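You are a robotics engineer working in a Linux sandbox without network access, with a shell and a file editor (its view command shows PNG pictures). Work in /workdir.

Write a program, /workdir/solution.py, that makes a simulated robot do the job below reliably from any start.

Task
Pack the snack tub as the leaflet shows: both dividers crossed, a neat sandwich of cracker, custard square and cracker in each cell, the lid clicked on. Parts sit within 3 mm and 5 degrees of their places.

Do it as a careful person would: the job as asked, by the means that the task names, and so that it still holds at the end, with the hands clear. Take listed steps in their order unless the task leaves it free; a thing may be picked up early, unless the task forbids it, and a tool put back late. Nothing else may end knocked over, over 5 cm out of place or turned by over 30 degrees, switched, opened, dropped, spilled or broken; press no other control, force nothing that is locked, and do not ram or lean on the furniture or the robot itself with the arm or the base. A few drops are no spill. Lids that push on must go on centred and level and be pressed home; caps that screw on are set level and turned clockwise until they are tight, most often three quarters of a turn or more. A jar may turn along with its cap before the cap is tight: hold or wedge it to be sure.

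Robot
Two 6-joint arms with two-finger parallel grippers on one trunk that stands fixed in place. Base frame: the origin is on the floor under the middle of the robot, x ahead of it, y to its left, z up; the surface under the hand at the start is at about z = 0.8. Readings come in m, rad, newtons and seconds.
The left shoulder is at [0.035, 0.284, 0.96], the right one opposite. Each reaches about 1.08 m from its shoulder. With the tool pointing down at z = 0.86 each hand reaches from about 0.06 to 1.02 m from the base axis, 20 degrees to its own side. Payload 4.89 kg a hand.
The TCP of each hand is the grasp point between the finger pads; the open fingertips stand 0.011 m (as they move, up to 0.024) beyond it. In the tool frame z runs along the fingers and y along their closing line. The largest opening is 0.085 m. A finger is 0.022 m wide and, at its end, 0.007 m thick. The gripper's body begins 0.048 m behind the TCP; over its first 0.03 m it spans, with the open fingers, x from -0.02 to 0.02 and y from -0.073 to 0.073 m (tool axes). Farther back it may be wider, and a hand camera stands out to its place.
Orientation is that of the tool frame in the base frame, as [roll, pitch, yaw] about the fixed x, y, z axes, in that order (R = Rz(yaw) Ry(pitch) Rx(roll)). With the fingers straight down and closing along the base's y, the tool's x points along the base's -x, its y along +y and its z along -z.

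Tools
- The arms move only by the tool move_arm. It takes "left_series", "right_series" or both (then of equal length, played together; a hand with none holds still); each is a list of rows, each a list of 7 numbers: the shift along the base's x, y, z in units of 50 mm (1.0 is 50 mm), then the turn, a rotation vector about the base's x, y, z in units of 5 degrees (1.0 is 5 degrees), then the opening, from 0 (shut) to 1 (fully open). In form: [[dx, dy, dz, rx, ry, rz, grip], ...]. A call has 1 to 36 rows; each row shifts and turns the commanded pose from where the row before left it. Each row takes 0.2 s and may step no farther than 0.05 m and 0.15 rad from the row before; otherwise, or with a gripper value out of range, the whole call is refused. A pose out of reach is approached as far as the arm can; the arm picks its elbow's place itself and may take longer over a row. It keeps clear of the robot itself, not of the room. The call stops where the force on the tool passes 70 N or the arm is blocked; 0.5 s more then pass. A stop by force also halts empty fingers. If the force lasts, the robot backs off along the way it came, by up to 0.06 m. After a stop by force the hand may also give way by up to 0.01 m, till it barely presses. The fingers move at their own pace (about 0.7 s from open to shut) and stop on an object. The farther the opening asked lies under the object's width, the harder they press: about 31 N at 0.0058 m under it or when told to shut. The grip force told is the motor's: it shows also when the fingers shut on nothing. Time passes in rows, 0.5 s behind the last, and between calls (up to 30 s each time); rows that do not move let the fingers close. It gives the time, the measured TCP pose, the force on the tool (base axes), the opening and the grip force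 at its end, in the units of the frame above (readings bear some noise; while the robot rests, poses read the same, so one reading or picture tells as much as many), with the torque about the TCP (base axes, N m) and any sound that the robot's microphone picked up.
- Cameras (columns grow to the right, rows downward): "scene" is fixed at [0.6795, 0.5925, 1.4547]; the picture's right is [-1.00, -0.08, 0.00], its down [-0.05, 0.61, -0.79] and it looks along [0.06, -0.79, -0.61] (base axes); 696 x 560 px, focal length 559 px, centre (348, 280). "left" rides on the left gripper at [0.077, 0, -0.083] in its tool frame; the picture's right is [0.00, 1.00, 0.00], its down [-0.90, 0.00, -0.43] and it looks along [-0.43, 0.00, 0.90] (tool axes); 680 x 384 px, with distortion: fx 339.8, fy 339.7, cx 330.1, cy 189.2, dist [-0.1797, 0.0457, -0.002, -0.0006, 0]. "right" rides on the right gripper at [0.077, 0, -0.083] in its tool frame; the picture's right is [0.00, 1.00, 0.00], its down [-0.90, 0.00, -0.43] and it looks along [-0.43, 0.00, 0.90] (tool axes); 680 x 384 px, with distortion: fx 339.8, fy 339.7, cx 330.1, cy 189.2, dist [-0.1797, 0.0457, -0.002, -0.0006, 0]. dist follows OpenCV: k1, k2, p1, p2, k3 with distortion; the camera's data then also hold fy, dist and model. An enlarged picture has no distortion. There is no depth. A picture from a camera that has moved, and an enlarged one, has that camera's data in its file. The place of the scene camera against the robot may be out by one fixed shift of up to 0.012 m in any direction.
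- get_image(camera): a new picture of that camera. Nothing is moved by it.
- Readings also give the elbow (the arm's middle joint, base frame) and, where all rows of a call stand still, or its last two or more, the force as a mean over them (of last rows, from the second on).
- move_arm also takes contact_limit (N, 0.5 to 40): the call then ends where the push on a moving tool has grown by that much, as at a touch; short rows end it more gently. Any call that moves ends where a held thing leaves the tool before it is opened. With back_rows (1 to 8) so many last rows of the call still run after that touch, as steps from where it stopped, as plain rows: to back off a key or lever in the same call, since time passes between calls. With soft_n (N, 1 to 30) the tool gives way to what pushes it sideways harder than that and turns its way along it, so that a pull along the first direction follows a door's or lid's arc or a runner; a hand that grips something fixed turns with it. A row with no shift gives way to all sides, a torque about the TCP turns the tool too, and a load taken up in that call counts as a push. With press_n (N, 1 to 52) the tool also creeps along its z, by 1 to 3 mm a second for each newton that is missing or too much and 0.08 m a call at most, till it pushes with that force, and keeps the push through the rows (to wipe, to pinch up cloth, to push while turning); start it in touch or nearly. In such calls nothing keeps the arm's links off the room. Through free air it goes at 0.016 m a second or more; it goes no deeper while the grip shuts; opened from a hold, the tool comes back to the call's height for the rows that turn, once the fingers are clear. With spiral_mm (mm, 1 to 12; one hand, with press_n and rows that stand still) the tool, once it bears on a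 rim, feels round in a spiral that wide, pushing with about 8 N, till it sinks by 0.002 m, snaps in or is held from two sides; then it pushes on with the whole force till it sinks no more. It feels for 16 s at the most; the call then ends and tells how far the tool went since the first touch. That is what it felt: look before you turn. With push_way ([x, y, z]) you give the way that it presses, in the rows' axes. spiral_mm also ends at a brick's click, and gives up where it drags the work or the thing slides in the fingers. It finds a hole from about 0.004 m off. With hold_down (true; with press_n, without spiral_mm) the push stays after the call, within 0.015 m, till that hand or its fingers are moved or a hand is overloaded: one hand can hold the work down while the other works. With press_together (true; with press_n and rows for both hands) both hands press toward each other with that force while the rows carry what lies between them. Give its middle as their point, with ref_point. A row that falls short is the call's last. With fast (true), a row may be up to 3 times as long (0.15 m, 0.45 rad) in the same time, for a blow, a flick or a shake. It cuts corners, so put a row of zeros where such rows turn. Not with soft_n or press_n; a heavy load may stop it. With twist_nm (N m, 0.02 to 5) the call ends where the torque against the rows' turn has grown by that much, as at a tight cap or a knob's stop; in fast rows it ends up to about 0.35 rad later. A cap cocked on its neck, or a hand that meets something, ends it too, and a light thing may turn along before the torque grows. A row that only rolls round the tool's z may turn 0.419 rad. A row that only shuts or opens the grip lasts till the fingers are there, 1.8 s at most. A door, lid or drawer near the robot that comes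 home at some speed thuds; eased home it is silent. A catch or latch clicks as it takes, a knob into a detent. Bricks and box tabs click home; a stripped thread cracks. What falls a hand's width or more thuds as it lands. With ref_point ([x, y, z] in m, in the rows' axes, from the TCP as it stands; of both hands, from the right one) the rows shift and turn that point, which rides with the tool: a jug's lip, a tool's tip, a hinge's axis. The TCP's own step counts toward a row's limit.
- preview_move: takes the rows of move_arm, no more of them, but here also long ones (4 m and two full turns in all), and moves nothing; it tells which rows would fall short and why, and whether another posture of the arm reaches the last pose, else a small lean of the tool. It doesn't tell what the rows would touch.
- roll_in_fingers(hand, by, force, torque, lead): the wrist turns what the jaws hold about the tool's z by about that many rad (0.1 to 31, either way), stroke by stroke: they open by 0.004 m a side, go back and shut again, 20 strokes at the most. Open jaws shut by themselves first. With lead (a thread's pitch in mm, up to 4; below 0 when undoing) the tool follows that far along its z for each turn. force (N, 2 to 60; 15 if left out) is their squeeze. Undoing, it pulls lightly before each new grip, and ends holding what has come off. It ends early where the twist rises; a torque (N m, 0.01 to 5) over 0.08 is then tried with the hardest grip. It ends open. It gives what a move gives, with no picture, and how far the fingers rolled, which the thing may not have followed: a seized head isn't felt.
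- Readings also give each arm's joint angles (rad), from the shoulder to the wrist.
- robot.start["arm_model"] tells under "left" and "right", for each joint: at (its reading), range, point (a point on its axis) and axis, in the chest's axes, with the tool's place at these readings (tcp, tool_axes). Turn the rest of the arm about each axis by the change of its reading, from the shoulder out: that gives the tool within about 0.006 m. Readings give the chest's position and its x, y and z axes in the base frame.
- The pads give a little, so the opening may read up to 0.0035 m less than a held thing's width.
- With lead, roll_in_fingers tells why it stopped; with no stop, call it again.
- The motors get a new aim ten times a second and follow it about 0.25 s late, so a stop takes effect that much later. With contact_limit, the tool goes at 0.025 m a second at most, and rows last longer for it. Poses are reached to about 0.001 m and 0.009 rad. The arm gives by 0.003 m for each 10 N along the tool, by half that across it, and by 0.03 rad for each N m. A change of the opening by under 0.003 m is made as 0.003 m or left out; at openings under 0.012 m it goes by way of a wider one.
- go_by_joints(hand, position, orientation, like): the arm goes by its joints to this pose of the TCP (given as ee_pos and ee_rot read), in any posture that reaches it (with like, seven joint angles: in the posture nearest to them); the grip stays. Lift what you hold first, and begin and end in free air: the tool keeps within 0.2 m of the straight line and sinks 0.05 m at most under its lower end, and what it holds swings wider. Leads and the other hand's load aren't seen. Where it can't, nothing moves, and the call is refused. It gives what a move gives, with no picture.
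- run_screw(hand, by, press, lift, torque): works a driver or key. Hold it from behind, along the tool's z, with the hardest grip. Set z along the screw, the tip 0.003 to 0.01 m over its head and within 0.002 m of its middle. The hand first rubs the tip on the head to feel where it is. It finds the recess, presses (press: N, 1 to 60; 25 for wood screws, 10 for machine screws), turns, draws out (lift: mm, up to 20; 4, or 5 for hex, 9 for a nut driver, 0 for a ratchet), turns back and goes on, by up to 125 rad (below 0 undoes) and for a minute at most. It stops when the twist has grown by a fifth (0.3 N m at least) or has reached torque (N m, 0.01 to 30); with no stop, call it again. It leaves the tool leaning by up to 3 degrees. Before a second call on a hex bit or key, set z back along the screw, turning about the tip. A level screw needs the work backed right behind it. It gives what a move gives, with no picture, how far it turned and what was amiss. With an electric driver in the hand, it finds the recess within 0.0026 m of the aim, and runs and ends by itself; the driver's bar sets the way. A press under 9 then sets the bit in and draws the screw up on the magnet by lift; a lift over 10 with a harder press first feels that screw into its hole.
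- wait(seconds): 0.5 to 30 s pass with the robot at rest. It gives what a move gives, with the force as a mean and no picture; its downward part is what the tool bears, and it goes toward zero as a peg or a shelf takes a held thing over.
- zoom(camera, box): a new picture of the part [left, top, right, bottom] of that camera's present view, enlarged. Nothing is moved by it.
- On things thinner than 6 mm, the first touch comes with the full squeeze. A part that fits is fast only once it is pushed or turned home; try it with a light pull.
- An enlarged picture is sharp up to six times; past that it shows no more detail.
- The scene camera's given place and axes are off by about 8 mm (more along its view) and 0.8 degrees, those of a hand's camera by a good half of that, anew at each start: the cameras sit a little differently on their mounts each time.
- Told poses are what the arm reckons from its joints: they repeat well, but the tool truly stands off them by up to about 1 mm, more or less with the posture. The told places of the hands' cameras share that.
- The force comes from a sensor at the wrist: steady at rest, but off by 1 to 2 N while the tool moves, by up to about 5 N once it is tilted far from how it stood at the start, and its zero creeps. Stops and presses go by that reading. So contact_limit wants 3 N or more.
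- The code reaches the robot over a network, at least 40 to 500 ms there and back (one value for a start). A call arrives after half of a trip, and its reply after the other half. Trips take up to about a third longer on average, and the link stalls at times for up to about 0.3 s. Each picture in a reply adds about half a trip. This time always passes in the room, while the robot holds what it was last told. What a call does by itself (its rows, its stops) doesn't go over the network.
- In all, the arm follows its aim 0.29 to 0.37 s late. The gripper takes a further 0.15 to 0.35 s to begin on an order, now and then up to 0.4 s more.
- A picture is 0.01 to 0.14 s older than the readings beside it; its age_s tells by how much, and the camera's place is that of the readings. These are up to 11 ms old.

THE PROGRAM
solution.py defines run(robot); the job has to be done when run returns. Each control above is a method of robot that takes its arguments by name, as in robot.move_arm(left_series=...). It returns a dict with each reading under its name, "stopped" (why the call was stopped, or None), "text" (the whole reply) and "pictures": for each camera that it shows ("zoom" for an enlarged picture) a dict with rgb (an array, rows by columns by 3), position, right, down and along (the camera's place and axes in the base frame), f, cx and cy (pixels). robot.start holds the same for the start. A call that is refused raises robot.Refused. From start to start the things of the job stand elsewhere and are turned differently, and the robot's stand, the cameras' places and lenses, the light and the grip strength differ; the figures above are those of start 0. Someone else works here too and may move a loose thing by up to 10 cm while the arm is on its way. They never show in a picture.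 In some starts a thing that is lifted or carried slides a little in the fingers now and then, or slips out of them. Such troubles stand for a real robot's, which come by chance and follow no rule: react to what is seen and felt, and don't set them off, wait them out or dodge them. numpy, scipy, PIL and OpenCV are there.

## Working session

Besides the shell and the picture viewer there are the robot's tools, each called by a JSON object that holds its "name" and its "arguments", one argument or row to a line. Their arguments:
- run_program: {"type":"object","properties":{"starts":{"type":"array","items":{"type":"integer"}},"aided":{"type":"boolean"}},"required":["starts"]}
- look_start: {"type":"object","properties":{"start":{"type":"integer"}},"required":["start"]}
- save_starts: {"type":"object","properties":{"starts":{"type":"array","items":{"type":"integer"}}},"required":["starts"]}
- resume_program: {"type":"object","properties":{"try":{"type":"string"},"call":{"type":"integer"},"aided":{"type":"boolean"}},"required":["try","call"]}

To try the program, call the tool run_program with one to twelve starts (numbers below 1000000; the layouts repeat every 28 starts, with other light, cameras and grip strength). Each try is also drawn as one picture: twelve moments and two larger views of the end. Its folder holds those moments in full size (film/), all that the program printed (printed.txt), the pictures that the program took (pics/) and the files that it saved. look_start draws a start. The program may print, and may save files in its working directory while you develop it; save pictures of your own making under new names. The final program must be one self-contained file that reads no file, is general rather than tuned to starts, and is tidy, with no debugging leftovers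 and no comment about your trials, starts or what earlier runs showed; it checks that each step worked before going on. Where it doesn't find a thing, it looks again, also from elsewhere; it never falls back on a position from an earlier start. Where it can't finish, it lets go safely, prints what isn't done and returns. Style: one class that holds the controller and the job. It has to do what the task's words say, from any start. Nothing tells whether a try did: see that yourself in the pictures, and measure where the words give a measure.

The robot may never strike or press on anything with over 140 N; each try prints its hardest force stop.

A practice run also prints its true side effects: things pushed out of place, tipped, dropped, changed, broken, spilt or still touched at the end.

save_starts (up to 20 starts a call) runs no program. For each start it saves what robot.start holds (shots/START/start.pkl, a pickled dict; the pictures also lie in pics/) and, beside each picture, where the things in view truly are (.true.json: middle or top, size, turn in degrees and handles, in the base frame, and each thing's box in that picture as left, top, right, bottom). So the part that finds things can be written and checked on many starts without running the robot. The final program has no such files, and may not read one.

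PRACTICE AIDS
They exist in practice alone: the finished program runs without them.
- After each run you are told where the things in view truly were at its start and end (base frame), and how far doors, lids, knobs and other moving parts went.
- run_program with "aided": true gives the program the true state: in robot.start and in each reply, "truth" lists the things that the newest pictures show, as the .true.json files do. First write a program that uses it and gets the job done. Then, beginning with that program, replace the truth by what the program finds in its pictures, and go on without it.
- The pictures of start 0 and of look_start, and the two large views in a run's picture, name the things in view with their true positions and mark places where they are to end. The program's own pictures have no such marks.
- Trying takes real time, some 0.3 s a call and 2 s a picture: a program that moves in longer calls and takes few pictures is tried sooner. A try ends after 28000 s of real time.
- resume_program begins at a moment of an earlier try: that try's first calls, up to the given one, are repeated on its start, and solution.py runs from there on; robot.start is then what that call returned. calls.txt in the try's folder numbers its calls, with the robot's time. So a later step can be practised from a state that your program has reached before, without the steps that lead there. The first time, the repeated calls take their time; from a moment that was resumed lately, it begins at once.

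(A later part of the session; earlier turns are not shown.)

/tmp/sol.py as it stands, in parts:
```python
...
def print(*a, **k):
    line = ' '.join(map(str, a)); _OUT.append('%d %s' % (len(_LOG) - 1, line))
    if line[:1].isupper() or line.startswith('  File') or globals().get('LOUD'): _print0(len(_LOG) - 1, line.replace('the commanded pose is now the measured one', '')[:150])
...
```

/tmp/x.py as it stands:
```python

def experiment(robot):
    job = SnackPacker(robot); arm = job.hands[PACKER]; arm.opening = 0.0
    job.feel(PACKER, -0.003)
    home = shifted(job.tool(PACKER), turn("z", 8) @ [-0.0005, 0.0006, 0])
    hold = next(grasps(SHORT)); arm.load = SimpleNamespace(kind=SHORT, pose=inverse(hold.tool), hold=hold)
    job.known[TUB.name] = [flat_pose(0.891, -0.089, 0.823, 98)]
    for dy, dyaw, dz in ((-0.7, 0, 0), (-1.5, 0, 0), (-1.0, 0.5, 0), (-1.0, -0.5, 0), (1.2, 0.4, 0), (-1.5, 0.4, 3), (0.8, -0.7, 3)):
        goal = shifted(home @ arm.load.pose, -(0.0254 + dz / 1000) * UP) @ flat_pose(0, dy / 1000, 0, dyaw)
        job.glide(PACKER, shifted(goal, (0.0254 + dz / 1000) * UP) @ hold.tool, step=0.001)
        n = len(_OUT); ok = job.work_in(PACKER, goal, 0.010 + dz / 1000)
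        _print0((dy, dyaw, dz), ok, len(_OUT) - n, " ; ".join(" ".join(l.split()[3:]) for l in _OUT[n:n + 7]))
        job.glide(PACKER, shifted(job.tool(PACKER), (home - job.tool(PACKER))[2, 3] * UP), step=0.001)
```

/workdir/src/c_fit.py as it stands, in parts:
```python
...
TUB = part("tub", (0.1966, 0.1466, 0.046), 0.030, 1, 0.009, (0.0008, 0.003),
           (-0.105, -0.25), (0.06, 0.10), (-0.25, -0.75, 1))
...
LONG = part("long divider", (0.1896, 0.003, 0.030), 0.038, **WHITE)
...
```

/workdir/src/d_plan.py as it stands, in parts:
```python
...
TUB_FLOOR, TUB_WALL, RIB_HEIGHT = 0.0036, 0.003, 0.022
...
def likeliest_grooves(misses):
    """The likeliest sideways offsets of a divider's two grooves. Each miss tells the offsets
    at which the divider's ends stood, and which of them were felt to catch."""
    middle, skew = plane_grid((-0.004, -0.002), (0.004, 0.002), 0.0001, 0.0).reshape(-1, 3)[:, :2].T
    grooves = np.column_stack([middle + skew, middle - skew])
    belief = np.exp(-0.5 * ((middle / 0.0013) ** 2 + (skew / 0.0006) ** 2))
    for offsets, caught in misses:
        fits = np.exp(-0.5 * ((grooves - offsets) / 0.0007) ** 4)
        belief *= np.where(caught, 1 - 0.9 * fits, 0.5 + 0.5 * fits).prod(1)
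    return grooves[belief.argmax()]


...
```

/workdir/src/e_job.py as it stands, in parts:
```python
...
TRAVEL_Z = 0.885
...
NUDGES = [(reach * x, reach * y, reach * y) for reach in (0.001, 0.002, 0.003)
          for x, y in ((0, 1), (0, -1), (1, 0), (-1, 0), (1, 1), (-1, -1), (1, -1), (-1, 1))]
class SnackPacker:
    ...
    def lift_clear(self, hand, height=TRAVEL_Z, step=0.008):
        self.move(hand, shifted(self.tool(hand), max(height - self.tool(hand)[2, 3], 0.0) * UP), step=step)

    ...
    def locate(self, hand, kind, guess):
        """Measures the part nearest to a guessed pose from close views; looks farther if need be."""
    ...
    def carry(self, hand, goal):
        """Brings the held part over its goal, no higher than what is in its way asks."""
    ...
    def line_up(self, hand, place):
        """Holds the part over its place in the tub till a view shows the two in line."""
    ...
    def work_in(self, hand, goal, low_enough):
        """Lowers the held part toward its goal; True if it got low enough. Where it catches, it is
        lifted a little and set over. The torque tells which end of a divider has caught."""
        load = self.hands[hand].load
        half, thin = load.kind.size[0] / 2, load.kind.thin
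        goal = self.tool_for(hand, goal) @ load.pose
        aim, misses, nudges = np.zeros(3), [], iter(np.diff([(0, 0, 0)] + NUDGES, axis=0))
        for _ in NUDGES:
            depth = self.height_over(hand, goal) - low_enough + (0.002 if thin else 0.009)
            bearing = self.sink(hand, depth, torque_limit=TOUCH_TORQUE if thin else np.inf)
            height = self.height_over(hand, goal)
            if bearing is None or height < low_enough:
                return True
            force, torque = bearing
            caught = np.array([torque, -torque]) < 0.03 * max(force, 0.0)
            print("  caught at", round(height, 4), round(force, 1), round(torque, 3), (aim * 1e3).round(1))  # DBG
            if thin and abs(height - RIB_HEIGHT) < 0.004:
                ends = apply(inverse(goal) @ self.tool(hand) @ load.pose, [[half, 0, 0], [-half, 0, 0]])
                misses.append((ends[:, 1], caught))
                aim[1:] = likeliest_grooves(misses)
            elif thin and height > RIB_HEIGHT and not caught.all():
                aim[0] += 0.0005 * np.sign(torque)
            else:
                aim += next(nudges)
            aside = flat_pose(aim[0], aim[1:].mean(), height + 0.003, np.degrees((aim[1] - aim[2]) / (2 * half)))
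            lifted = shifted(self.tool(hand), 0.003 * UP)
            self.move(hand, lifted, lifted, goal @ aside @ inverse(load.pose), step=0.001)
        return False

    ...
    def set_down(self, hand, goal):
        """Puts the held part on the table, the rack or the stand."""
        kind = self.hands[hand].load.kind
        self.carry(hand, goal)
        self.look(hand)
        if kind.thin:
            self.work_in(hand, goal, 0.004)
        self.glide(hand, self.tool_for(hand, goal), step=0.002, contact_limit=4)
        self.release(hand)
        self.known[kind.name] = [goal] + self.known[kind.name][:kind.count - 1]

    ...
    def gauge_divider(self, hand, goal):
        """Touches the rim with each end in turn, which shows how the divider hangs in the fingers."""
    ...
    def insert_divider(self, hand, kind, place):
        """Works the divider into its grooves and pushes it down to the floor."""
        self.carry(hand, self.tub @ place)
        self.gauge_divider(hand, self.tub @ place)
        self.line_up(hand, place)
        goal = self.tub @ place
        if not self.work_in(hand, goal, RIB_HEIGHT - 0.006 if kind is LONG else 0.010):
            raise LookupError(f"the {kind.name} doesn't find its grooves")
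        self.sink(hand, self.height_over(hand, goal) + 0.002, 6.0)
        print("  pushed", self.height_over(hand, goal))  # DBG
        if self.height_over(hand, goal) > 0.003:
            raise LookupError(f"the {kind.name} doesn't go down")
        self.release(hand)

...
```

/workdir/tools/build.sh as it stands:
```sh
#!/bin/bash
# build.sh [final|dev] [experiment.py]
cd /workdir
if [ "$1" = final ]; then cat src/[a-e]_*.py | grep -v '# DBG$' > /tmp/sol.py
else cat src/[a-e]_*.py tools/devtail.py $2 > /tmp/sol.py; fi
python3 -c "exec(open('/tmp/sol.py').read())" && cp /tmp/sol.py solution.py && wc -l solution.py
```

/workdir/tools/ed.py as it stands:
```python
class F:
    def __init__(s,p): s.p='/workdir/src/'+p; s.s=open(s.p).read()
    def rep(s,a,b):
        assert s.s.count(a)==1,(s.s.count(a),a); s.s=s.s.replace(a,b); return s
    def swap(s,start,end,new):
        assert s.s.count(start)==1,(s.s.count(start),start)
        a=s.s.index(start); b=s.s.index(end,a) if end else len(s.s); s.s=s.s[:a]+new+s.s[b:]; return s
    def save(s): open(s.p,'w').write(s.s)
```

```bash
cd /workdir/tools; grep -n "likeliest_grooves" ../src/*.py; grep -n "0.11, 0.40" ../src/c_fit.py; ls ../runs | tail -3
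sed -i 's/for dy, dyaw, dz in .*/for dy, dyaw, dz in ((0.8, -0.7, 3), (-0.8, 0.7, 0), (1.8, 0, 0), (0, 1.0, 0), (0, -1.0, 0), (2.2, 0.3, 1), (-2.2, -0.3, -1), (0.6, 0.3, 0)):/' /tmp/x.py; ./build.sh dev /tmp/x.py
```

```text
../src/d_plan.py:153:def likeliest_grooves(misses):
../src/e_job.py:545:                aim[1:] = likeliest_grooves(misses)
19:               (0.11, 0.40), (0.08, 0.16), (0.3, 0.9, -1))
057_start58
058_start58
059_start58
1983 solution.py
```

{"name": "resume_program", "arguments": {
  "try": "053_start58",
  "call": 329
}}

```text
start 58: the program ran to its end; ended at 2309 s after 751 calls; force stops 0; side effects: cs short is still touched; picture: runs/060_start58/film.png
truly, at the start (base frame, m): snack tub middle [0.941, -0.07, 0.823], turned -92.0 degrees; long divider middle [0.955, -0.303, 0.823], turned -105.0 degrees; short divider middle [0.901, -0.288, 0.823], turned -105.0 degrees; plain cracker middle [0.678, 0.25, 0.817], turned -88.0 degrees; plain cracker middle [0.748, 0.25, 0.817], turned -88.0 degrees; custard square middle [0.797, -0.31, 0.812], turned 83.0 degrees; plain cracker middle [0.678, 0.16, 0.817], turned -91.0 degrees; plain cracker middle [0.748, 0.16, 0.817], turned -92.0 degrees; custard square middle [0.725, -0.246, 0.813], turned 85.0 degrees; plain cracker middle [0.679, 0.07, 0.817], turned -90.0 degrees; plain cracker middle [0.749, 0.07, 0.817], turned -92.0 degrees; custard square middle [0.749, -0.412, 0.805], turned -86.0 degrees; plain cracker middle [0.679, -0.02, 0.817], turned -87.0 degrees; plain cracker middle [0.749, -0.02, 0.817], turned -89.0 degrees; custard square middle [0.679, -0.148, 0.813], turned -129.0 degrees; snack tub lid middle [0.931, 0.184, 0.814], turned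 -63.0 degrees
truly, at the end (base frame, m): snack tub middle [0.89, -0.089, 0.823], turned -82.0 degrees; long divider middle [0.89, -0.089, 0.819], turned -82.0 degrees; short divider middle [0.89, -0.088, 0.843], turned 8.0 degrees; plain cracker middle [0.678, 0.25, 0.817], turned -88.0 degrees; plain cracker middle [0.748, 0.25, 0.817], turned -88.0 degrees; custard square middle [0.797, -0.31, 0.812], turned 83.0 degrees; plain cracker middle [0.678, 0.16, 0.817], turned -91.0 degrees; plain cracker middle [0.748, 0.16, 0.817], turned -92.0 degrees; custard square middle [0.725, -0.246, 0.813], turned 85.0 degrees; plain cracker middle [0.679, 0.07, 0.817], turned -90.0 degrees; plain cracker middle [0.749, 0.07, 0.817], turned -92.0 degrees; custard square middle [0.749, -0.412, 0.805], turned -86.0 degrees; plain cracker middle [0.679, -0.02, 0.817], turned -87.0 degrees; plain cracker middle [0.749, -0.02, 0.817], turned -89.0 degrees; custard square middle [0.679, -0.148, 0.813], turned -129.0 degrees; snack tub lid middle [0.931, 0.184, 0.814], turned -63.0 degrees
(0.8, -0.7, 3) True 14 0.0254 2.8 -0.018 [0. 0. 0.] ; 0.0254 2.9 0.018 [ 0. -0.7 -0.9] ; 0.0254 1.9 -0.163 [ 0. -1.4 -1.8] ; 0.0254 2.0 -0.12 [ 0. -2.3 -1.9] ; 0.0254 3.2 -0.094 [0. 1.8 1.4] ; 0.0254 1.9 -0.121 [ 0. -3. -1.8] ; 0.0184 2.9 -0.067 [ 0. -0.3 -1.7]
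(-0.8, 0.7, 0) False 24 0.0224 3.2 -0.032 [0. 0. 0.] ; 0.0224 2.8 0.012 [0. 0.5 0.7] ; 0.0224 2.8 0.019 [0. 1.4 1.8] ; 0.0224 2.7 -0.03 [ 0. -2. -1.6] ; 0.0224 2.9 -0.024 [0. 2.3 2.7] ; 0.0224 1.9 -0.125 [ 0. -2.9 -2.5] ; 0.0224 3.0 -0.061 [ 0. -3.8 -2.6]
(1.8, 0, 0) False 24 0.0224 2.6 0.063 [0. 0. 0.] ; 0.0214 1.7 -0.145 [0. 0.9 0.9] ; 0.0224 2.9 0.048 [0. 1.7 0.9] ; 0.0224 3.1 0.052 [ 0. -1.4 -1.4] ; 0.0204 3.2 -0.123 [0. 2.5 1.3] ; 0.0214 3.8 0.072 [ 0. -2.4 -2.4] ; 0.0224 2.8 0.055 [0. 0.6 1.2]
(0, 1.0, 0) True 10 0.0224 3.0 0.028 [0. 0. 0.] ; 0.0224 3.1 -0.037 [0. 1. 1.] ; 0.0224 2.6 -0.003 [ 0. -1.3 -1.3] ; 0.0224 1.9 -0.1 [0. 1.9 1.9] ; 0.0224 2.3 -0.118 [0. 2.8 2. ] ; 0.0224 3.1 0.003 [ 0. -2.2 -2.2] ; 0.0214 2.3 -0.151 [0. 3.5 1.9]
(0, -1.0, 0) True 6 0.0224 2.8 0.041 [0. 0. 0.] ; 0.0224 1.7 -0.139 [ 0. -1. -1.] ; 0.0214 2.3 -0.188 [ 0. -1.9 -1.1] ; 0.0224 2.8 0.126 [ 0. 1. -0.8] ; 0.0224 3.0 0.055 [0. 1.2 1.2] ; 0.0214 3.0 -0.195 [ 0. -2.6 -1.2]
(2.2, 0.3, 1) True 5 0.0234 2.6 0.042 [0. 0. 0.] ; 0.0234 2.9 0.051 [ 0. -0.7 -0.9] ; 0.0234 2.8 0.027 [0. 1.8 1.4] ; 0.0234 1.5 -0.107 [ 0. -1.5 -1.9] ; 0.0234 2.9 0.024 [ 0. -2.3 -1.9]
(-2.2, -0.3, -1) True 2 0.0214 2.7 0.016 [0. 0. 0.] ; 0.0214 1.9 -0.119 [0. 0.6 0.8]
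(0.6, 0.3, 0) True 2 0.0224 2.1 -0.129 [0. 0. 0.] ; 0.0154 2.6 -0.075 [ 0. -0.8 -0.4]
```

```bash
cat > /tmp/sim.py <<'EOF'
import numpy as np
rng=np.random.default_rng(0)
M,S=[a.ravel() for a in np.meshgrid(np.arange(-4,4,.1),np.arange(-2,2,.1))]
G=np.column_stack([M+S,M-S])
def fits(o,w=.7): return np.exp(-.5*((G-o)/w)**4)
def belief(misses,sm,ss):
    b=np.exp(-.5*((M/sm)**2+(S/ss)**2))
    for o,c in misses:
        f=fits(o); b=b*np.where(c,1-.9*f,.5+.5*f).prod(1)
    return b
def old(misses):
    out=[]
    for e in (0,1):
        x=np.linspace(-4,4,81); b=np.exp(-.5*(x/1.3)**2)
        for o,c in misses:
            if c[e]: b=b*(1-.9*np.exp(-.5*((x-o[e])/.7)**4))
        out.append(x[b.argmax()])
    return np.array(out)
def trial(mode,es,ek,win,sm=1.3,ss=.6,half=70,arm=20):
    a=rng.uniform(0,np.pi); n=np.array([np.cos(a),np.sin(a)]); t=np.array([-n[1],n[0]])
    true=rng.normal(0,es)+np.array([1,-1])*rng.normal(0,ek)
    p=rng.uniform(-.5,.5,2); yaw=rng.uniform(-.25,.25); misses=[]
    def ends(p,yaw): return p@n+np.radians(yaw)*np.array([half+arm,arm-half])
    for k in range(24):
        o=ends(p,yaw); real=o+rng.normal(0,.08,2); bad=abs(real-true)>win
        if not bad.any(): return k
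        c=bad.copy()
        if bad.all() and rng.random()<.4: c[rng.integers(2)]=False
        misses.append((o,c))
        if mode=='cand':
            b=belief(misses,sm,ss); keep=b>1e-3*b.max(); best=-1
            for dx in range(-6,7):
                for dy in range(-6,7):
                    q=p+[dx,dy]
                    if abs(q@t)>.7 or abs(q@n)>4: continue
                    for y in yaw+np.arange(-4,5)*.5:
                        if abs(y)>1.6: continue
                        s=b[keep]@np.exp(-.5*(((G[keep]-ends(q,y))/.7)**4).sum(1))
                        if s>best: best,ch=s,(q,y)
            p,yaw=ch; continue
        aim=old(misses) if mode=='old' else G[belief(misses,sm,ss).argmax()]
        wy=np.degrees((aim[0]-aim[1])/(2*half)); wp=n*(aim.mean()-np.radians(wy)*arm)
        p=p+np.round(wp-p); yaw=yaw+np.round((wy-yaw)/.5)*.5
    return 24
for es,ek,win in ((.4,.25,.65),(.8,.5,.65),(.5,.3,.5)):
    print('errors',es,ek,'window',win)
    for mode,sm,ss in (('old',0,0),('map',1.3,.6),('map',1.0,.7),('map',1.3,.9),('cand',1.0,.6)):
        r=np.array([trial(mode,es,ek,win,sm,ss) for _ in range(150 if mode=='cand' else 400)])
        print('  ',mode,sm,ss,'mean %.2f  >3: %.3f  >7: %.3f  fail %.3f'%(r.mean(),(r>3).mean(),(r>7).mean(),(r==24).mean()))
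EOF
time python3 /tmp/sim.py
```

```text
errors 0.4 0.25 window 0.65
   old 0 0 mean 1.25  >3: 0.105  >7: 0.025  fail 0.005
   map 1.3 0.6 mean 1.23  >3: 0.098  >7: 0.020  fail 0.005
   map 1.0 0.7 mean 1.25  >3: 0.090  >7: 0.033  fail 0.005
   map 1.3 0.9 mean 1.21  >3: 0.098  >7: 0.030  fail 0.007
   cand 1.0 0.6 mean 1.11  >3: 0.073  >7: 0.013  fail 0.000
errors 0.8 0.5 window 0.65
   old 0 0 mean 2.63  >3: 0.240  >7: 0.065  fail 0.010
   map 1.3 0.6 mean 2.33  >3: 0.215  >7: 0.050  fail 0.003
   map 1.0 0.7 mean 2.08  >3: 0.175  >7: 0.028  fail 0.000
   map 1.3 0.9 mean 2.32  >3: 0.220  >7: 0.052  fail 0.003
   cand 1.0 0.6 mean 2.11  >3: 0.180  >7: 0.033  fail 0.000
errors 0.5 0.3 window 0.5
   old 0 0 mean 5.43  >3: 0.335  >7: 0.230  fail 0.117
   map 1.3 0.6 mean 4.47  >3: 0.378  >7: 0.190  fail 0.058
   map 1.0 0.7 mean 4.71  >3: 0.335  >7: 0.190  fail 0.087
   map 1.3 0.9 mean 4.66  >3: 0.380  >7: 0.198  fail 0.065
   cand 1.0 0.6 mean 4.43  >3: 0.380  >7: 0.213  fail 0.047
real	0m54.950s
user	0m54.786s
sys	0m0.020s
```

```bash
cd /workdir/tools; cat > /tmp/e2.py <<'EOF'
from ed import F
F('d_plan.py').rep("(middle / 0.0013) ** 2 + (skew / 0.0006) ** 2", "(middle / 0.0011) ** 2 + (skew / 0.0007) ** 2").save()
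F('e_job.py').rep('''        for _ in NUDGES:
            depth =''', '''        for _ in range(8 if thin else len(NUDGES)):
            depth =''').rep('''        """Works the divider into its grooves and pushes it down to the floor."""
        self.carry(hand, self.tub @ place)
        self.gauge_divider(hand, self.tub @ place)
        self.line_up(hand, place)
        goal = self.tub @ place
        if not self.work_in(hand, goal, RIB_HEIGHT - 0.006 if kind is LONG else 0.010):
            raise LookupError(f"the {kind.name} doesn't find its grooves")
''', '''        """Works the divider into its grooves and pushes it down to the floor. Feeling for the
        grooves may shift the light tub, so after some misses it is measured anew."""
        for _ in range(4):
            self.carry(hand, self.tub @ place)
            self.gauge_divider(hand, self.tub @ place)
            self.line_up(hand, place)
            goal = self.tub @ place
            if self.work_in(hand, goal, RIB_HEIGHT - 0.006 if kind is LONG else 0.010):
                break
            self.lift_clear(hand, TRAVEL_Z + 0.015, 0.004)
            self.locate(hand, TUB, self.tub)
        else:
            raise LookupError(f"the {kind.name} doesn't find its grooves")
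''').rep("self.work_in(hand, goal, 0.004)", "self.work_in(hand, goal, 0.0055)").save()
EOF
PYTHONPATH=.:$PYTHONPATH python3 /tmp/e2.py; cat ../src/c_fit.py
```

```text
# ---------------------------------------------------------------- parts and their looks

def part(name, size, top=0.0, count=1, corner=0.0, bevel=(0, 0), hue=(0, 0), spread=(1, 1), cue=(0, 0, 0)):
    """A box with rounded corners and edges (bevel: top, foot). top: how far over the table to look
    for it; hue: log(R/G), log(G/B) against the table's colour; cue: weights of R, G, B that
    rise from its surroundings into the part."""
    return SimpleNamespace(name=name, size=np.array(size), top=TABLE_Z + top, count=count, corner=corner,
                           bevel=bevel, hue=np.array(hue), spread=np.array(spread), cue=np.array(cue, np.float32),
                           thin=size[1] < 0.01, plate=size[2] < 0.004, period=90.0 if size[0] == size[1] else 180.0)


TUB = part("tub", (0.1966, 0.1466, 0.046), 0.030, 1, 0.009, (0.0008, 0.003),
           (-0.105, -0.25), (0.06, 0.10), (-0.25, -0.75, 1))
LID = part("lid", (0.205, 0.155, 0.012), 0.016, 1, 0.013, (0.004, 0.001),
           (-0.60, 0.17), (0.32, 0.20), (-0.7, 1, -0.3))
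CRACKER = part("cracker", (0.0609, 0.0609, 0.0056), 0.0194, 8, 0.005, (0.001, 0.0017),
               (0.11, 0.40), (0.08, 0.16), (0.3, 0.9, -1))
CUSTARD = part("custard square", (0.0569, 0.0569, 0.011), 0.016, 4, 0.004, (0.001, 0.0017),
               (-0.05, 0.27), (0.045, 0.16), (-0.5, 1.2, -0.6))
WHITE = dict(hue=(-0.07, -0.11), spread=(0.05, 0.06), cue=(-0.3, 0.3, 0.6))
LONG = part("long divider", (0.1896, 0.003, 0.030), 0.038, **WHITE)
SHORT = part("short divider", (0.1394, 0.003, 0.030), 0.038, **WHITE)
FALLEN = {kind.name: part("fallen " + kind.name, kind.size[[0, 2, 1]], kind.size[1], **WHITE) for kind in (LONG, SHORT)}
BOARD = part("board", (0.170, 0.130, 0.008), 0.008, hue=(-0.70, -0.60), spread=(0.40, 0.25))
STAND = part("divider stand", (0.120, 0.100, 0.016), hue=(0.16, 0.23), spread=(0.08, 0.17))


def on_any_ground(kind):
    """The same part, with any step in colour counting as its edge."""
    return SimpleNamespace(**{**vars(kind), "cue": None})


def hues(rgb):
    logs = np.log(np.maximum(rgb, 0) + 3.0)
    return np.stack([logs[..., 0] - logs[..., 1], logs[..., 1] - logs[..., 2]], -1)


def table_colour(views):
    """The commonest beige in the views, with green as 1: it serves as the white point."""
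    pixels = np.concatenate([cv2.blur(v.rgb, (5, 5))[::4, ::4][v.clear[::4, ::4] > 0] for v in views])
    found = hues(pixels[(pixels[:, 1] > 80) & (pixels.max(1) < 240)])
    centre = np.array([0.10, 0.18])
    for width in (0.08, 0.06, 0.04, 0.03, 0.03, 0.03):
        weights = np.exp(-0.5 * (((found - centre) / [0.6 * width, width]) ** 2).sum(1)) + 1e-12
        centre = weights @ found / weights.sum()
    return np.array([np.exp(centre[0]), 1.0, np.exp(-centre[1])], np.float32)


def likeness(view, kind):
    """How well each pixel's colour matches the part, from 0 to 1."""
    if kind.name not in view.cues:
        smooth = cv2.GaussianBlur(view.rgb, (0, 0), 1.0)
        off = (((hues(smooth) - kind.hue) / kind.spread) ** 2).sum(2)
        dark = 0.6 * view.light if kind.thin else 30
        lit = np.clip((smooth.max(2) - dark) / 20, 0, 1)
        view.cues[kind.name] = (lit / (1 + off ** 3)).astype(np.float32)
    return view.cues[kind.name]


def footprint(kind, pose, margin=0.0):
    """The corners of the part's outline on the table."""
    half = kind.size[:2] / 2 + margin
    return apply(pose, [[half[0] * a, half[1] * b, 0] for a, b in ((1, 1), (-1, 1), (-1, -1), (1, -1))])[:, :2]


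def distance_to(kind, pose, points):
    """Signed distance of points from a part's box."""
    beyond = abs(apply(inverse(pose), points)) - kind.size / 2
    return np.linalg.norm(np.maximum(beyond, 0), axis=-1) + np.minimum(beyond.max(-1), 0)


def hide_part(view, kind, pose, margin=3):
    view.clear[silhouette_mask(view, apply(pose, box_corners(-kind.size / 2, kind.size / 2)), margin)] = 0


def without_outlines(view, parts):
    """A copy of the view in which the outlines of these parts (kind and pose) are hidden."""
    clear = view.clear.copy()
    for kind, pose in parts:
        body = silhouette_mask(view, apply(pose, box_corners(-kind.size / 2, kind.size / 2)), 0)
        clear[cv2.morphologyEx(body.astype(np.uint8), cv2.MORPH_GRADIENT, np.ones((3, 3))) > 0] = 0
    return SimpleNamespace(**{**vars(view), "clear": clear})


def mosaic(views, images, grid):
    """The images laid onto a plane, near views weighing most, and where any of them shows it."""
    total, weights = 0.0, 0.0
    for view, image in zip(views, images):
        pixels, local = project(view, grid), apply(inverse(view.pose), grid)
        weight = sample(view.clear, pixels) * (local[..., 2] > 0.02) / (local ** 2).sum(2) ** 3
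        weight *= ~is_behind(view, grid, view.screens)
        total, weights = total + sample(image, pixels) * weight, weights + weight
    return (total / (weights + 1e-9)).astype(np.float32), (weights > 0).astype(np.float32)


def propose(views, kind, top, low, high, least):
    """Level poses, with the part's top at that height, where its colour fills its outline."""
    step = 0.0015 if kind.thin else 0.002 if kind.size[0] < 0.1 else 0.004
    middle, radius = np.add(low, high) / 2, np.linalg.norm(np.subtract(high, low)) / 2 + kind.size[0] / 2
    grid = plane_grid(middle - radius, middle + radius, step, top)
    contents = (CRACKER, CUSTARD) if kind is TUB else ()
    alike, seen = mosaic(views, [likeness(view, kind) + sum(0.5 * likeness(view, food) for food in contents)
                                 for view in views], grid)
    bright, _ = mosaic(views, [view.rgb @ kind.cue / view.light for view in views], grid)
    layers = np.dstack([alike, seen, bright])
    size, hub = len(grid), (len(grid) - 1) / 2
    length, width = (2 * np.round((kind.size[:2] / step - 1) / 2) + 1).astype(int)
    best, best_yaw = np.zeros(seen.shape, np.float32), np.zeros(seen.shape)

    def total(image, rows, columns):
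        return cv2.boxFilter(image, -1, (int(columns), int(rows)), normalize=False, borderType=cv2.BORDER_CONSTANT)

    def share(sums):
        return sums[..., 0] / (sums[..., 1] + 0.5)

    for yaw in np.arange(0.0, kind.period, 1.0 if kind.thin else 5.0):
        warp = cv2.getRotationMatrix2D((hub, hub), -yaw, 1.0)
        turned = cv2.warpAffine(layers, warp, (size, size))
        if kind.thin:
            # The top edge is a bright ridge whose white stops at both ends.
            line = cv2.blur(turned[..., 2], (1, 5))
            ridge = np.clip((line - np.maximum(np.roll(line, 3, 1), np.roll(line, -3, 1))) / 0.05, 0, 1)
            body = total(np.dstack([ridge * turned[..., 0], turned[..., 1]]), length, 1)
            stub, end = total(turned[..., 0] + 0.6 * (1 - turned[..., 1]), 7, 1) / 7, length // 2
            stops = [np.roll(stub, way * (end - 5), 0) - np.roll(stub, way * (end + 6), 0) for way in (1, -1)]
            score = share(body) * (0.75 + 0.75 * np.minimum(*stops))
            cover = body[..., 1] / length
        else:
            body = total(turned, length, width)
            ring = total(turned, length + 8, width + 8) - body
            score = share(body) - share(ring)
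            cover = np.minimum(body[..., 1] / (length * width), ring[..., 1] / (8 * (length + width + 8)))
        score = score * np.clip((cover - 0.4) / 0.35, 0, 1) * (0.7 + 0.3 * cover)
        score = cv2.warpAffine(score.astype(np.float32), warp, (size, size), flags=cv2.WARP_INVERSE_MAP)
        best_yaw[score > best] = yaw
        best = np.maximum(best, score)
    best *= ((grid[..., :2] >= low) & (grid[..., :2] <= high)).all(2)
    found = []
    while best.max() > least and len(found) < kind.count + 3:
        i, j = np.unravel_index(best.argmax(), best.shape)
        pose = flat_pose(*grid[i, j, :2], max(top - kind.size[2] / 2, TABLE_Z + kind.size[2] / 2), best_yaw[i, j])
        found.append((float(best[i, j]), pose))
        best[(abs(apply(inverse(pose), grid)[..., :2]) < np.maximum(0.8 * kind.size[:2], 0.02)).all(2)] = 0
    return found


# ---------------------------------------------------------------- fitting outlines

def outline(view, kind, pose):
    """Points on the part's contour as the camera sees it: place, direction, outward normal, side."""
    eye = apply(inverse(pose), view.pose[:3, 3])
    rows = []
    for side, (axis, sign) in enumerate(((0, 1), (0, -1), (1, 1), (1, -1))):
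        other = 1 - axis
        span = max(kind.size[other] / 2 - kind.corner - 0.002, 0.0)
        faces_eye = bool(sign * eye[axis] > kind.size[axis] / 2)
        if kind.thin and faces_eye and axis == 0:
            continue
        faces_eye &= not kind.thin
        half = kind.size / 2 - kind.bevel[faces_eye]
        level = np.sign(eye[2]) * (-1 if faces_eye else 1)
        count = int(np.clip(2 * span / 0.003, 1, 40))
        for offset in np.linspace(-span, span, count) if count > 1 else [0.0]:
            point, way, out = np.zeros(3), np.zeros(3), np.zeros(3)
            point[axis], point[other], point[2] = sign * half[axis], offset, level * half[2]
            way[other], out[axis], out[2] = 1, sign, level
            rows.append((*point, *way, *out, side, faces_eye, kind.bevel[faces_eye]))
    rows = np.array(rows)
    points, ways, outs = apply(pose, rows[:, :3]), rows[:, 3:6] @ pose[:3, :3].T, rows[:, 6:9] @ pose[:3, :3].T
    normals = np.cross(points - view.pose[:3, 3], ways)
    normals *= (np.sign((normals * outs).sum(1)) / np.linalg.norm(normals, axis=1))[:, None]
    return SimpleNamespace(points=points + rows[:, 11:] * normals, ways=ways, normals=normals,
                           side=rows[:, 9].astype(int), foot=rows[:, 10] > 0)


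def edge_profiles(view, kind, edges, offsets):
    """For each contour point, how steeply the part's cue falls at each outward offset."""
    width = 0.001 if kind.corner else 0.0008
    spots = edges.points[:, None] + offsets[None, :, None] * edges.normals[:, None]
    pixels = [project(view, spots + slide * edges.ways[:, None]) for slide in (-width, 0, width)]
    colours = np.mean([sample(view.rgb, p) for p in pixels], 0)
    clear = np.min([sample(view.clear, p) for p in pixels], 0) > 0.99
    clear &= ~is_behind(view, spots, view.screens)
    step = offsets[1] - offsets[0]
    pixel = step / np.median(np.linalg.norm(np.diff(pixels[1], axis=1), axis=2)).clip(1e-3)
    sigma = max(1.1 * pixel / step, 0.8)
    colours = cv2.GaussianBlur(colours, (2 * int(3 * sigma) + 1, 1), sigma, borderType=cv2.BORDER_REPLICATE)
    steps = -np.gradient(colours, axis=1) * sigma * 2.5 / view.light
    fall = np.linalg.norm(steps, axis=2) / 2 if kind.cue is None else steps @ kind.cue
    clear = cv2.erode(clear.astype(np.uint8), np.ones((1, 2 * int(2 * sigma) + 1))) > 0
    return fall * clear, clear, pixel


def search_pose(views, kind, pose, shift, swing):
    """Slides and turns the outline over the pictures to where most of it lies on edges."""
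    shift = np.array([shift, shift, 0.0] if np.isscalar(shift) else shift)
    step = max(shift.max() / 12, 0.0005)
    lever = np.linalg.norm(kind.size[:2]) / 2
    extent = 1.5 * shift.max() + np.radians(swing) * lever + 0.003
    offsets = np.arange(-extent, extent, step / 2)
    slides = [np.arange(-reach, reach + 1e-9, step) for reach in shift]
    turns = np.radians(np.linspace(-swing, swing,
                                   2 * int(np.radians(swing) * lever / step / 1.5) + 1)) if swing else [0]
    trials = np.stack(np.meshgrid(*slides, turns, indexing="ij"), -1).reshape(-1, 4)
    score = np.zeros(len(trials))
    for view in views:
        edges = outline(view, kind, pose)
        fall, clear, _ = edge_profiles(view, kind, edges, offsets)
        fall = np.tanh(np.maximum(fall, 0) / 0.12) + 0.15 * ~clear
        sides = np.bincount(edges.side)[edges.side]
        swung = (np.cross(pose[:3, 2], edges.points - pose[:3, 3]) * edges.normals).sum(1)
        rates = np.column_stack([edges.normals @ pose[:3, :3], swung])
        for row, rate, weight in zip(fall, rates, np.sqrt(sides.max() / sides)):
            score += weight * np.interp(trials @ rate, offsets, row)
    best = trials[score.argmax()]
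    return pose @ flat_pose(*best[:3], np.degrees(best[3]))


def find_edges(view, kind, pose, window, growth=0.0):
    """The contour points with the offset and the trust of the edge found near each."""
    edges = outline(view, kind, pose)
    edges.points += growth * edges.normals
    offsets = np.arange(-window - 0.003, window + 0.003, 0.0002)
    fall, clear, pixel = edge_profiles(view, kind, edges, offsets)
    window = max(window, 1.5 * pixel)
    index = (fall * np.exp(-0.5 * (offsets / window) ** 2))[:, 1:-1].argmax(1) + 1
    rows = np.arange(len(fall))
    for _ in range(4):
        index = np.clip(index + np.sign(fall[rows, index + 1] - fall[rows, index - 1]).astype(int)
                        * (fall[rows, index] < np.maximum(fall[rows, index + 1], fall[rows, index - 1])),
                        1, len(offsets) - 2)
    before, peak, after = fall[rows, index - 1], fall[rows, index], fall[rows, index + 1]
    edges.offset = offsets[index] + 0.0001 * (before - after) / np.minimum(before - 2 * peak + after, -1e-9)
    edges.visible = clear[:, abs(offsets) < 0.0008].all(1)
    found = edges.visible & (peak > 0.02) & (peak >= np.maximum(before, after)) & (before * after > 0)
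    edges.offset[~found] = 0
    edges.found, edges.pixel, edges.strength = found, pixel, np.tanh(peak / 0.12)
    edges.trust = found * np.clip(peak / 0.08, 0, 1) * np.where(edges.foot, 0.5, 1.0) / max(0.4 * pixel, 0.0002)
    return edges


def freedom(x=1e-6, y=1e-6, z=1e-6, roll=1e-6, pitch=1e-6, yaw=1e-6):
    """How far a pose may be expected to be off along and about the part's own axes."""
    return np.array([x, y, z, roll, pitch, yaw])


LEVEL = freedom(0.02, 0.02, yaw=0.3)
FREE = freedom(0.02, 0.02, 0.01, 0.2, 0.2, 0.3)


def fit_pose(views, kind, pose, spread, shift=0.0, swing=0.0):
    """Fits the part's outline to the pictures. spread is its freedom; shift and swing widen the
    search. The outline may also grow or shrink a little, since light and blur shift all edges alike."""
    prior, growth, spread = pose, 0.0, np.append(spread, 0.0003)
    if np.any(shift):
        pose = search_pose(views, kind, pose, shift, swing)
    loose = spread[3:5].max() > 0.05 or spread[2] > 0.003
    for window in ((0.003, 0.002) if loose else ()) + (0.0015, 0.001, 0.0007):
        found = [find_edges(view, kind, pose, window, growth) for view in views]
        points, normals, offsets, trust = (np.concatenate([getattr(e, key) for e in found])
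                                           for key in ("points", "normals", "offset", "trust"))
        pixel = np.concatenate([np.full(len(e.points), e.pixel) for e in found])
        local, facing = apply(inverse(pose), points), normals @ pose[:3, :3]
        rates = np.column_stack([facing, np.cross(local, facing), np.ones(len(local))])
        drift = inverse(prior) @ pose
        drift = np.concatenate([drift[:3, 3], Rotation.from_matrix(drift[:3, :3]).as_rotvec(), [growth]])
        twist = np.zeros(7)
        for scale in (2.0, 1.0, 0.6, 0.4):
            miss = (offsets - rates @ twist) / np.maximum(scale * window, 0.6 * pixel)
            weights = 0.25 * trust ** 2 / (1 + miss ** 2) ** 2
            normal = rates.T @ (rates * weights[:, None]) + np.diag(spread ** -2.0)
            twist = np.linalg.solve(normal, rates.T @ (weights * offsets) - drift / spread ** 2)
        pose, growth = pose @ small_move(twist[:6]), growth + twist[6]
    miss = offsets - rates @ twist
    visible, hit, strength = (np.concatenate([getattr(e, key) for e in found])
                              for key in ("visible", "found", "strength"))
    agree = hit & (abs(miss) < np.maximum(0.0007, pixel))
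    support, strength = np.array([agree.sum(), strength[agree].sum()]) / max(visible.sum(), 1)
    return SimpleNamespace(pose=pose, seen=visible.mean(), support=support, strength=strength,
                           merit=strength - 100 * abs(growth))


def fit_loose(views, kind, pose, shift=0.0, swing=0.0):
    """Fits a part that may lie aslant; one that is nearly level is taken to be level."""
    fit = fit_pose(views, kind, pose, FREE, shift, swing)
    sag = np.sin(np.radians(tilt_of(fit.pose))) * kind.size[0] / 2
    if sag > 0.0042:
        return fit
    level = fit_pose(views, kind, flat_pose(*fit.pose[:3, 3], yaw_of(fit.pose)), freedom(0.02, 0.02, 0.01, yaw=0.3))
    return level if sag < 0.0019 or level.support > fit.support - 0.03 else fit


def in_sight(view, kind, pose):
    """The share of the part's top that the view shows."""
    spots = apply(pose, plane_grid(-kind.size / 2, kind.size / 2 + 1e-6, kind.size[0] / 6, kind.size[2] / 2))
    return float(np.mean(sample(view.clear, project(view, spots)) * (apply(inverse(view.pose), spots)[..., 2] > 0.02)))


def in_stand(views, pose):
    """Whether the stand's wood shows on either side of a divider."""
    grid = apply(pose, plane_grid((-0.045, -0.02), (0.045, 0.02), 0.002, -0.005))
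    return mosaic(views, [likeness(view, STAND) for view in views], grid)[0].mean() > 0.2


def detect(views, kind, low, high, last=None):
    """Poses of the parts of this kind that the views show in that area, the surest first.
    last: a pose where one was before."""
    proposals = propose(views, kind, kind.top, low, high, 0.1 if kind is TUB else 0.4)
    if kind is LID:
        proposals += propose(views, kind, TABLE_Z + 0.052, low, high, 0.4)
    if kind.thin:
        # A plate that fits the other divider's length better is that one.
        for better, rival in propose(views, SHORT if kind is LONG else LONG, kind.top, low, high, 0.4):
            proposals = [(score, pose) for score, pose in proposals
                         if score > better or distance_to(kind, pose, rival[:3, 3]) > 0.005]
    found = []
    for score, pose in [(0.3, last)] * (last is not None) + proposals:
        showing = [view for view in views if in_sight(view, kind, pose) > 0.4] or views
        if kind.thin:
            fit = fit_pose(showing, kind, pose, LEVEL, 0.012, 2)
            sure = fit.support > 0.3 and in_stand(showing, fit.pose)
        elif kind is TUB:
            plainest = max(views, key=lambda view: in_sight(view, kind, pose) - gap(view.pose, pose))
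            rough = max((fit_pose([plainest], kind, pose @ flat_pose(0, 0, 0, yaw), LEVEL, 0.04, 8) for yaw in (0, 90)),
                        key=lambda fit: fit.support * fit.seen ** 0.5)
            fit = fit_pose(showing, kind, rough.pose, LEVEL, 0.005, 2)
            sure = score + max(fit.support, rough.support - 0.05) > 1.0
        else:
            rough = fit_pose(showing, kind, pose, FREE, 0.008, 6).pose if kind is LID else pose
            fit = fit_loose(showing, kind, rough, 0.004 * (kind is not LID), 5)
            sure = fit.support > 0.45 and (kind is LID or score + fit.strength > 1.0)
        if sure and fit.seen > 0.25:
            found.append((fit.support + score, fit.pose))
    poses = []
    for _, pose in sorted(found, key=lambda item: -item[0]):
        if all(gap(pose, other) > 0.03 for other in poses):
            poses.append(pose)
    return poses


def colour_evidence(view, kind, grid, solids, others):
    """For points in space, how far the view speaks for (+) or against (-) the part being there.
    Other parts that look like it explain their own colour, and solids may hide it."""
    alike = cv2.dilate(likeness(view, kind), np.ones((7, 7) if kind.thin else (1, 1)))
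    for other, pose in others:
        explained = silhouette_mask(view, apply(pose, box_corners(-other.size / 2, other.size / 2)), 3)
        alike[explained] = np.minimum(alike[explained], 0.5)
    points = grid.reshape(len(grid), -1, 3)
    evidence = sample(cv2.GaussianBlur((alike - 0.4) * view.clear, (0, 0), 3), project(view, points))
    return np.where(is_behind(view, points, solids), np.maximum(evidence, 0), evidence).reshape(grid.shape[:-1])


def surface(kind):
    """Points spread over a part's six faces, with the outward area that each stands for."""
    counts = np.clip(np.round(kind.size / 0.009), 1, 10).astype(int)
    points, areas = [], []
    for axis in range(3):
        for side in (1, -1):
            ticks = [[side / 2] if k == axis else (np.arange(count) + 0.5) / count - 0.5
                     for k, count in enumerate(counts)]
            face = np.stack(np.meshgrid(*ticks), -1).reshape(-1, 3) * kind.size
            points += list(face)
            areas += [side * np.eye(3)[axis] * kind.size.prod() / kind.size[axis] / len(face)] * len(face)
    return np.array(points), np.array(areas)


def swarm(views, kind, spot, solids, others):
    """Likely poses, at any slant, of a part near a spot: a swarm climbs toward those whose
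    silhouettes best cover its colour."""
    step, reach = (0.0025, 0.11) if kind.size[0] < 0.1 else (0.004, 0.19)
    low = np.array([spot[0] - reach, spot[1] - reach, TABLE_Z - 0.01])
    shape = np.array([2 * reach, 2 * reach, 0.04 + 0.4 * reach]) // step
    grid = low + step * np.moveaxis(np.indices(shape.astype(int)), 0, -1)
    evidence = np.stack([colour_evidence(view, kind, grid, solids, others) for view in views], -1)
    sunk = np.any([distance_to(other, at, grid) < -0.002 for other, at in solids], 0)
    evidence[sunk] = evidence[:, :, -1] = -0.4
    seeds = np.maximum(evidence.mean(-1), 0).ravel() ** 3
    if not seeds.any():
        return []
    points, areas = surface(kind)
    eyes = np.array([view.pose[:3, 3] for view in views])

    def merit(positions, rotations):
        axes = rotations.as_matrix().transpose(0, 2, 1)
        cells = np.clip(np.round((positions[:, None] + points @ axes - low) / step), 0, shape - 1).astype(int)
        sights = eyes - positions[:, None]
        sights /= np.linalg.norm(sights, axis=2, keepdims=True) ** 3
        return (evidence[tuple(cells.T)].swapaxes(0, 1)
                * np.maximum(areas @ axes @ sights.transpose(0, 2, 1), 0)).sum((1, 2))

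    random = np.random.default_rng(0)
    positions = grid.reshape(-1, 3)[random.choice(len(seeds), 4000, p=seeds / seeds.sum())]
    rotations = Rotation.from_euler("zxz", random.random((4000, 3)) ** [1, 2, 1] * [360, 90, 360], degrees=True)
    best = np.argsort(-merit(positions, rotations))[:60]
    for spread in np.geomspace(0.007, 0.0007, 24):
        parents = np.repeat(best, 20)
        jumps = random.normal(0, spread, (len(parents), 6)) * (np.arange(len(parents)) % 20 > 0)[:, None]
        positions = positions[parents] + jumps[:, :3]
        rotations = Rotation.from_rotvec(jumps[:, 3:] * 2 / kind.size[0]) * rotations[parents]
        merits = merit(positions, rotations)
        best = merits.reshape(-1, 20).argmax(1) + np.arange(0, len(parents), 20)
        best = best[np.argsort(-merits[best])][:max(len(best) - 3, 8)]
    return [pose_of(position, axes if axes[2, 2] > 0 else axes @ turn("x", 180))
            for position, axes in zip(positions[best], rotations[best].as_matrix())]


def search_fallen(views, kind, spot, solids, others):
    """The best outline fit of a part that lies aslant near a spot; None if nothing shows.
    Of a divider that is still on edge, only the upper edge is white."""
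    poses = swarm(views, kind, spot, solids, others)
    if kind.plate:
        edge = part("edge", kind.size[[0, 2, 2]], **WHITE)
        for pose in swarm(views, edge, spot, solids, others)[:3]:
            pose = pose_of(pose[:3, 3], turn("ZY", [yaw_of(pose), -np.degrees(np.arcsin(pose[2, 0]))]))
            pose = fit_pose(views, edge, pose, freedom(0.02, 0.01, 0.01, pitch=0.1, yaw=0.1), (0.02, 0.003, 0.003)).pose
            poses += [pose @ pose_of([0, 0, 0], turn("x", roll)) @ pose_of([0, (edge.size[1] - kind.size[1]) / 2, 0])
                      for roll in (60, 75, 90, 105, 120)]
        kind = on_any_ground(kind)
        poses += [search_pose(views, kind, fit_pose(views, kind, pose, FREE).pose, (0.04, 0, 0), 0) for pose in poses]
    fits = [fit_loose(views, kind, fit_pose(views, kind, pose, FREE).pose) for pose in poses]
    fits = [fit for fit in fits
            if fit.seen > 0.2 and all(distance_to(*other, fit.pose[:3, 3]) > 0.001 for other in others)]
    return max(fits, key=lambda fit: fit.strength, default=None)


def slot_side(views, kind, pose):
    """To which side (1 or -1, along its y) the slot of a fallen divider opens."""
    across, contrasts = np.arange(-0.012, 0.0121, 0.0005), {1: 0.0, -1: 0.0}
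    for view in views:
        face = np.sign(apply(inverse(pose), view.pose[:3, 3])[2]) * kind.size[2] / 2
        for side in contrasts:
            spots = apply(pose, [[[x, side * y, face] for x in across] for y in np.arange(0.004, 0.012, 0.001)])
            strip = sample(view.rgb, project(view, spots)) / view.light
            if sample(view.clear, project(view, spots)).all():
                contrasts[side] += np.linalg.norm(np.median(strip - np.median(strip, 1, keepdims=True), 0),
                                                  axis=1)[12:-12].max()
    return max(contrasts, key=contrasts.get)


def end_offset(view, kind, pose):
    """How far along its x a divider, seen end-on over the blue tub, lies from the pose."""
    way = np.sign(apply(inverse(pose), view.pose[:3, 3])[0])
    offsets = np.arange(-0.020, 0.014, 0.0002)
    spots = [[[way * (kind.size[0] / 2 + offset), aside, -kind.size[2] / 2] for offset in offsets]
             for aside in (-0.007, 0.007, -0.001, 0.0, 0.001)]
    cue = sample(view.rgb, project(view, apply(pose, spots))) @ [0.5, 0.5, -0.8]
    contrast = cue[2:].max(0) - cue[:2].mean(0)
    body = np.median(contrast[:30])
    if body < 0.06 * view.light:
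        return 0.0
    return way * offsets[np.cumsum(np.clip(contrast / body, 0, 1) - 0.5).argmax()]
```

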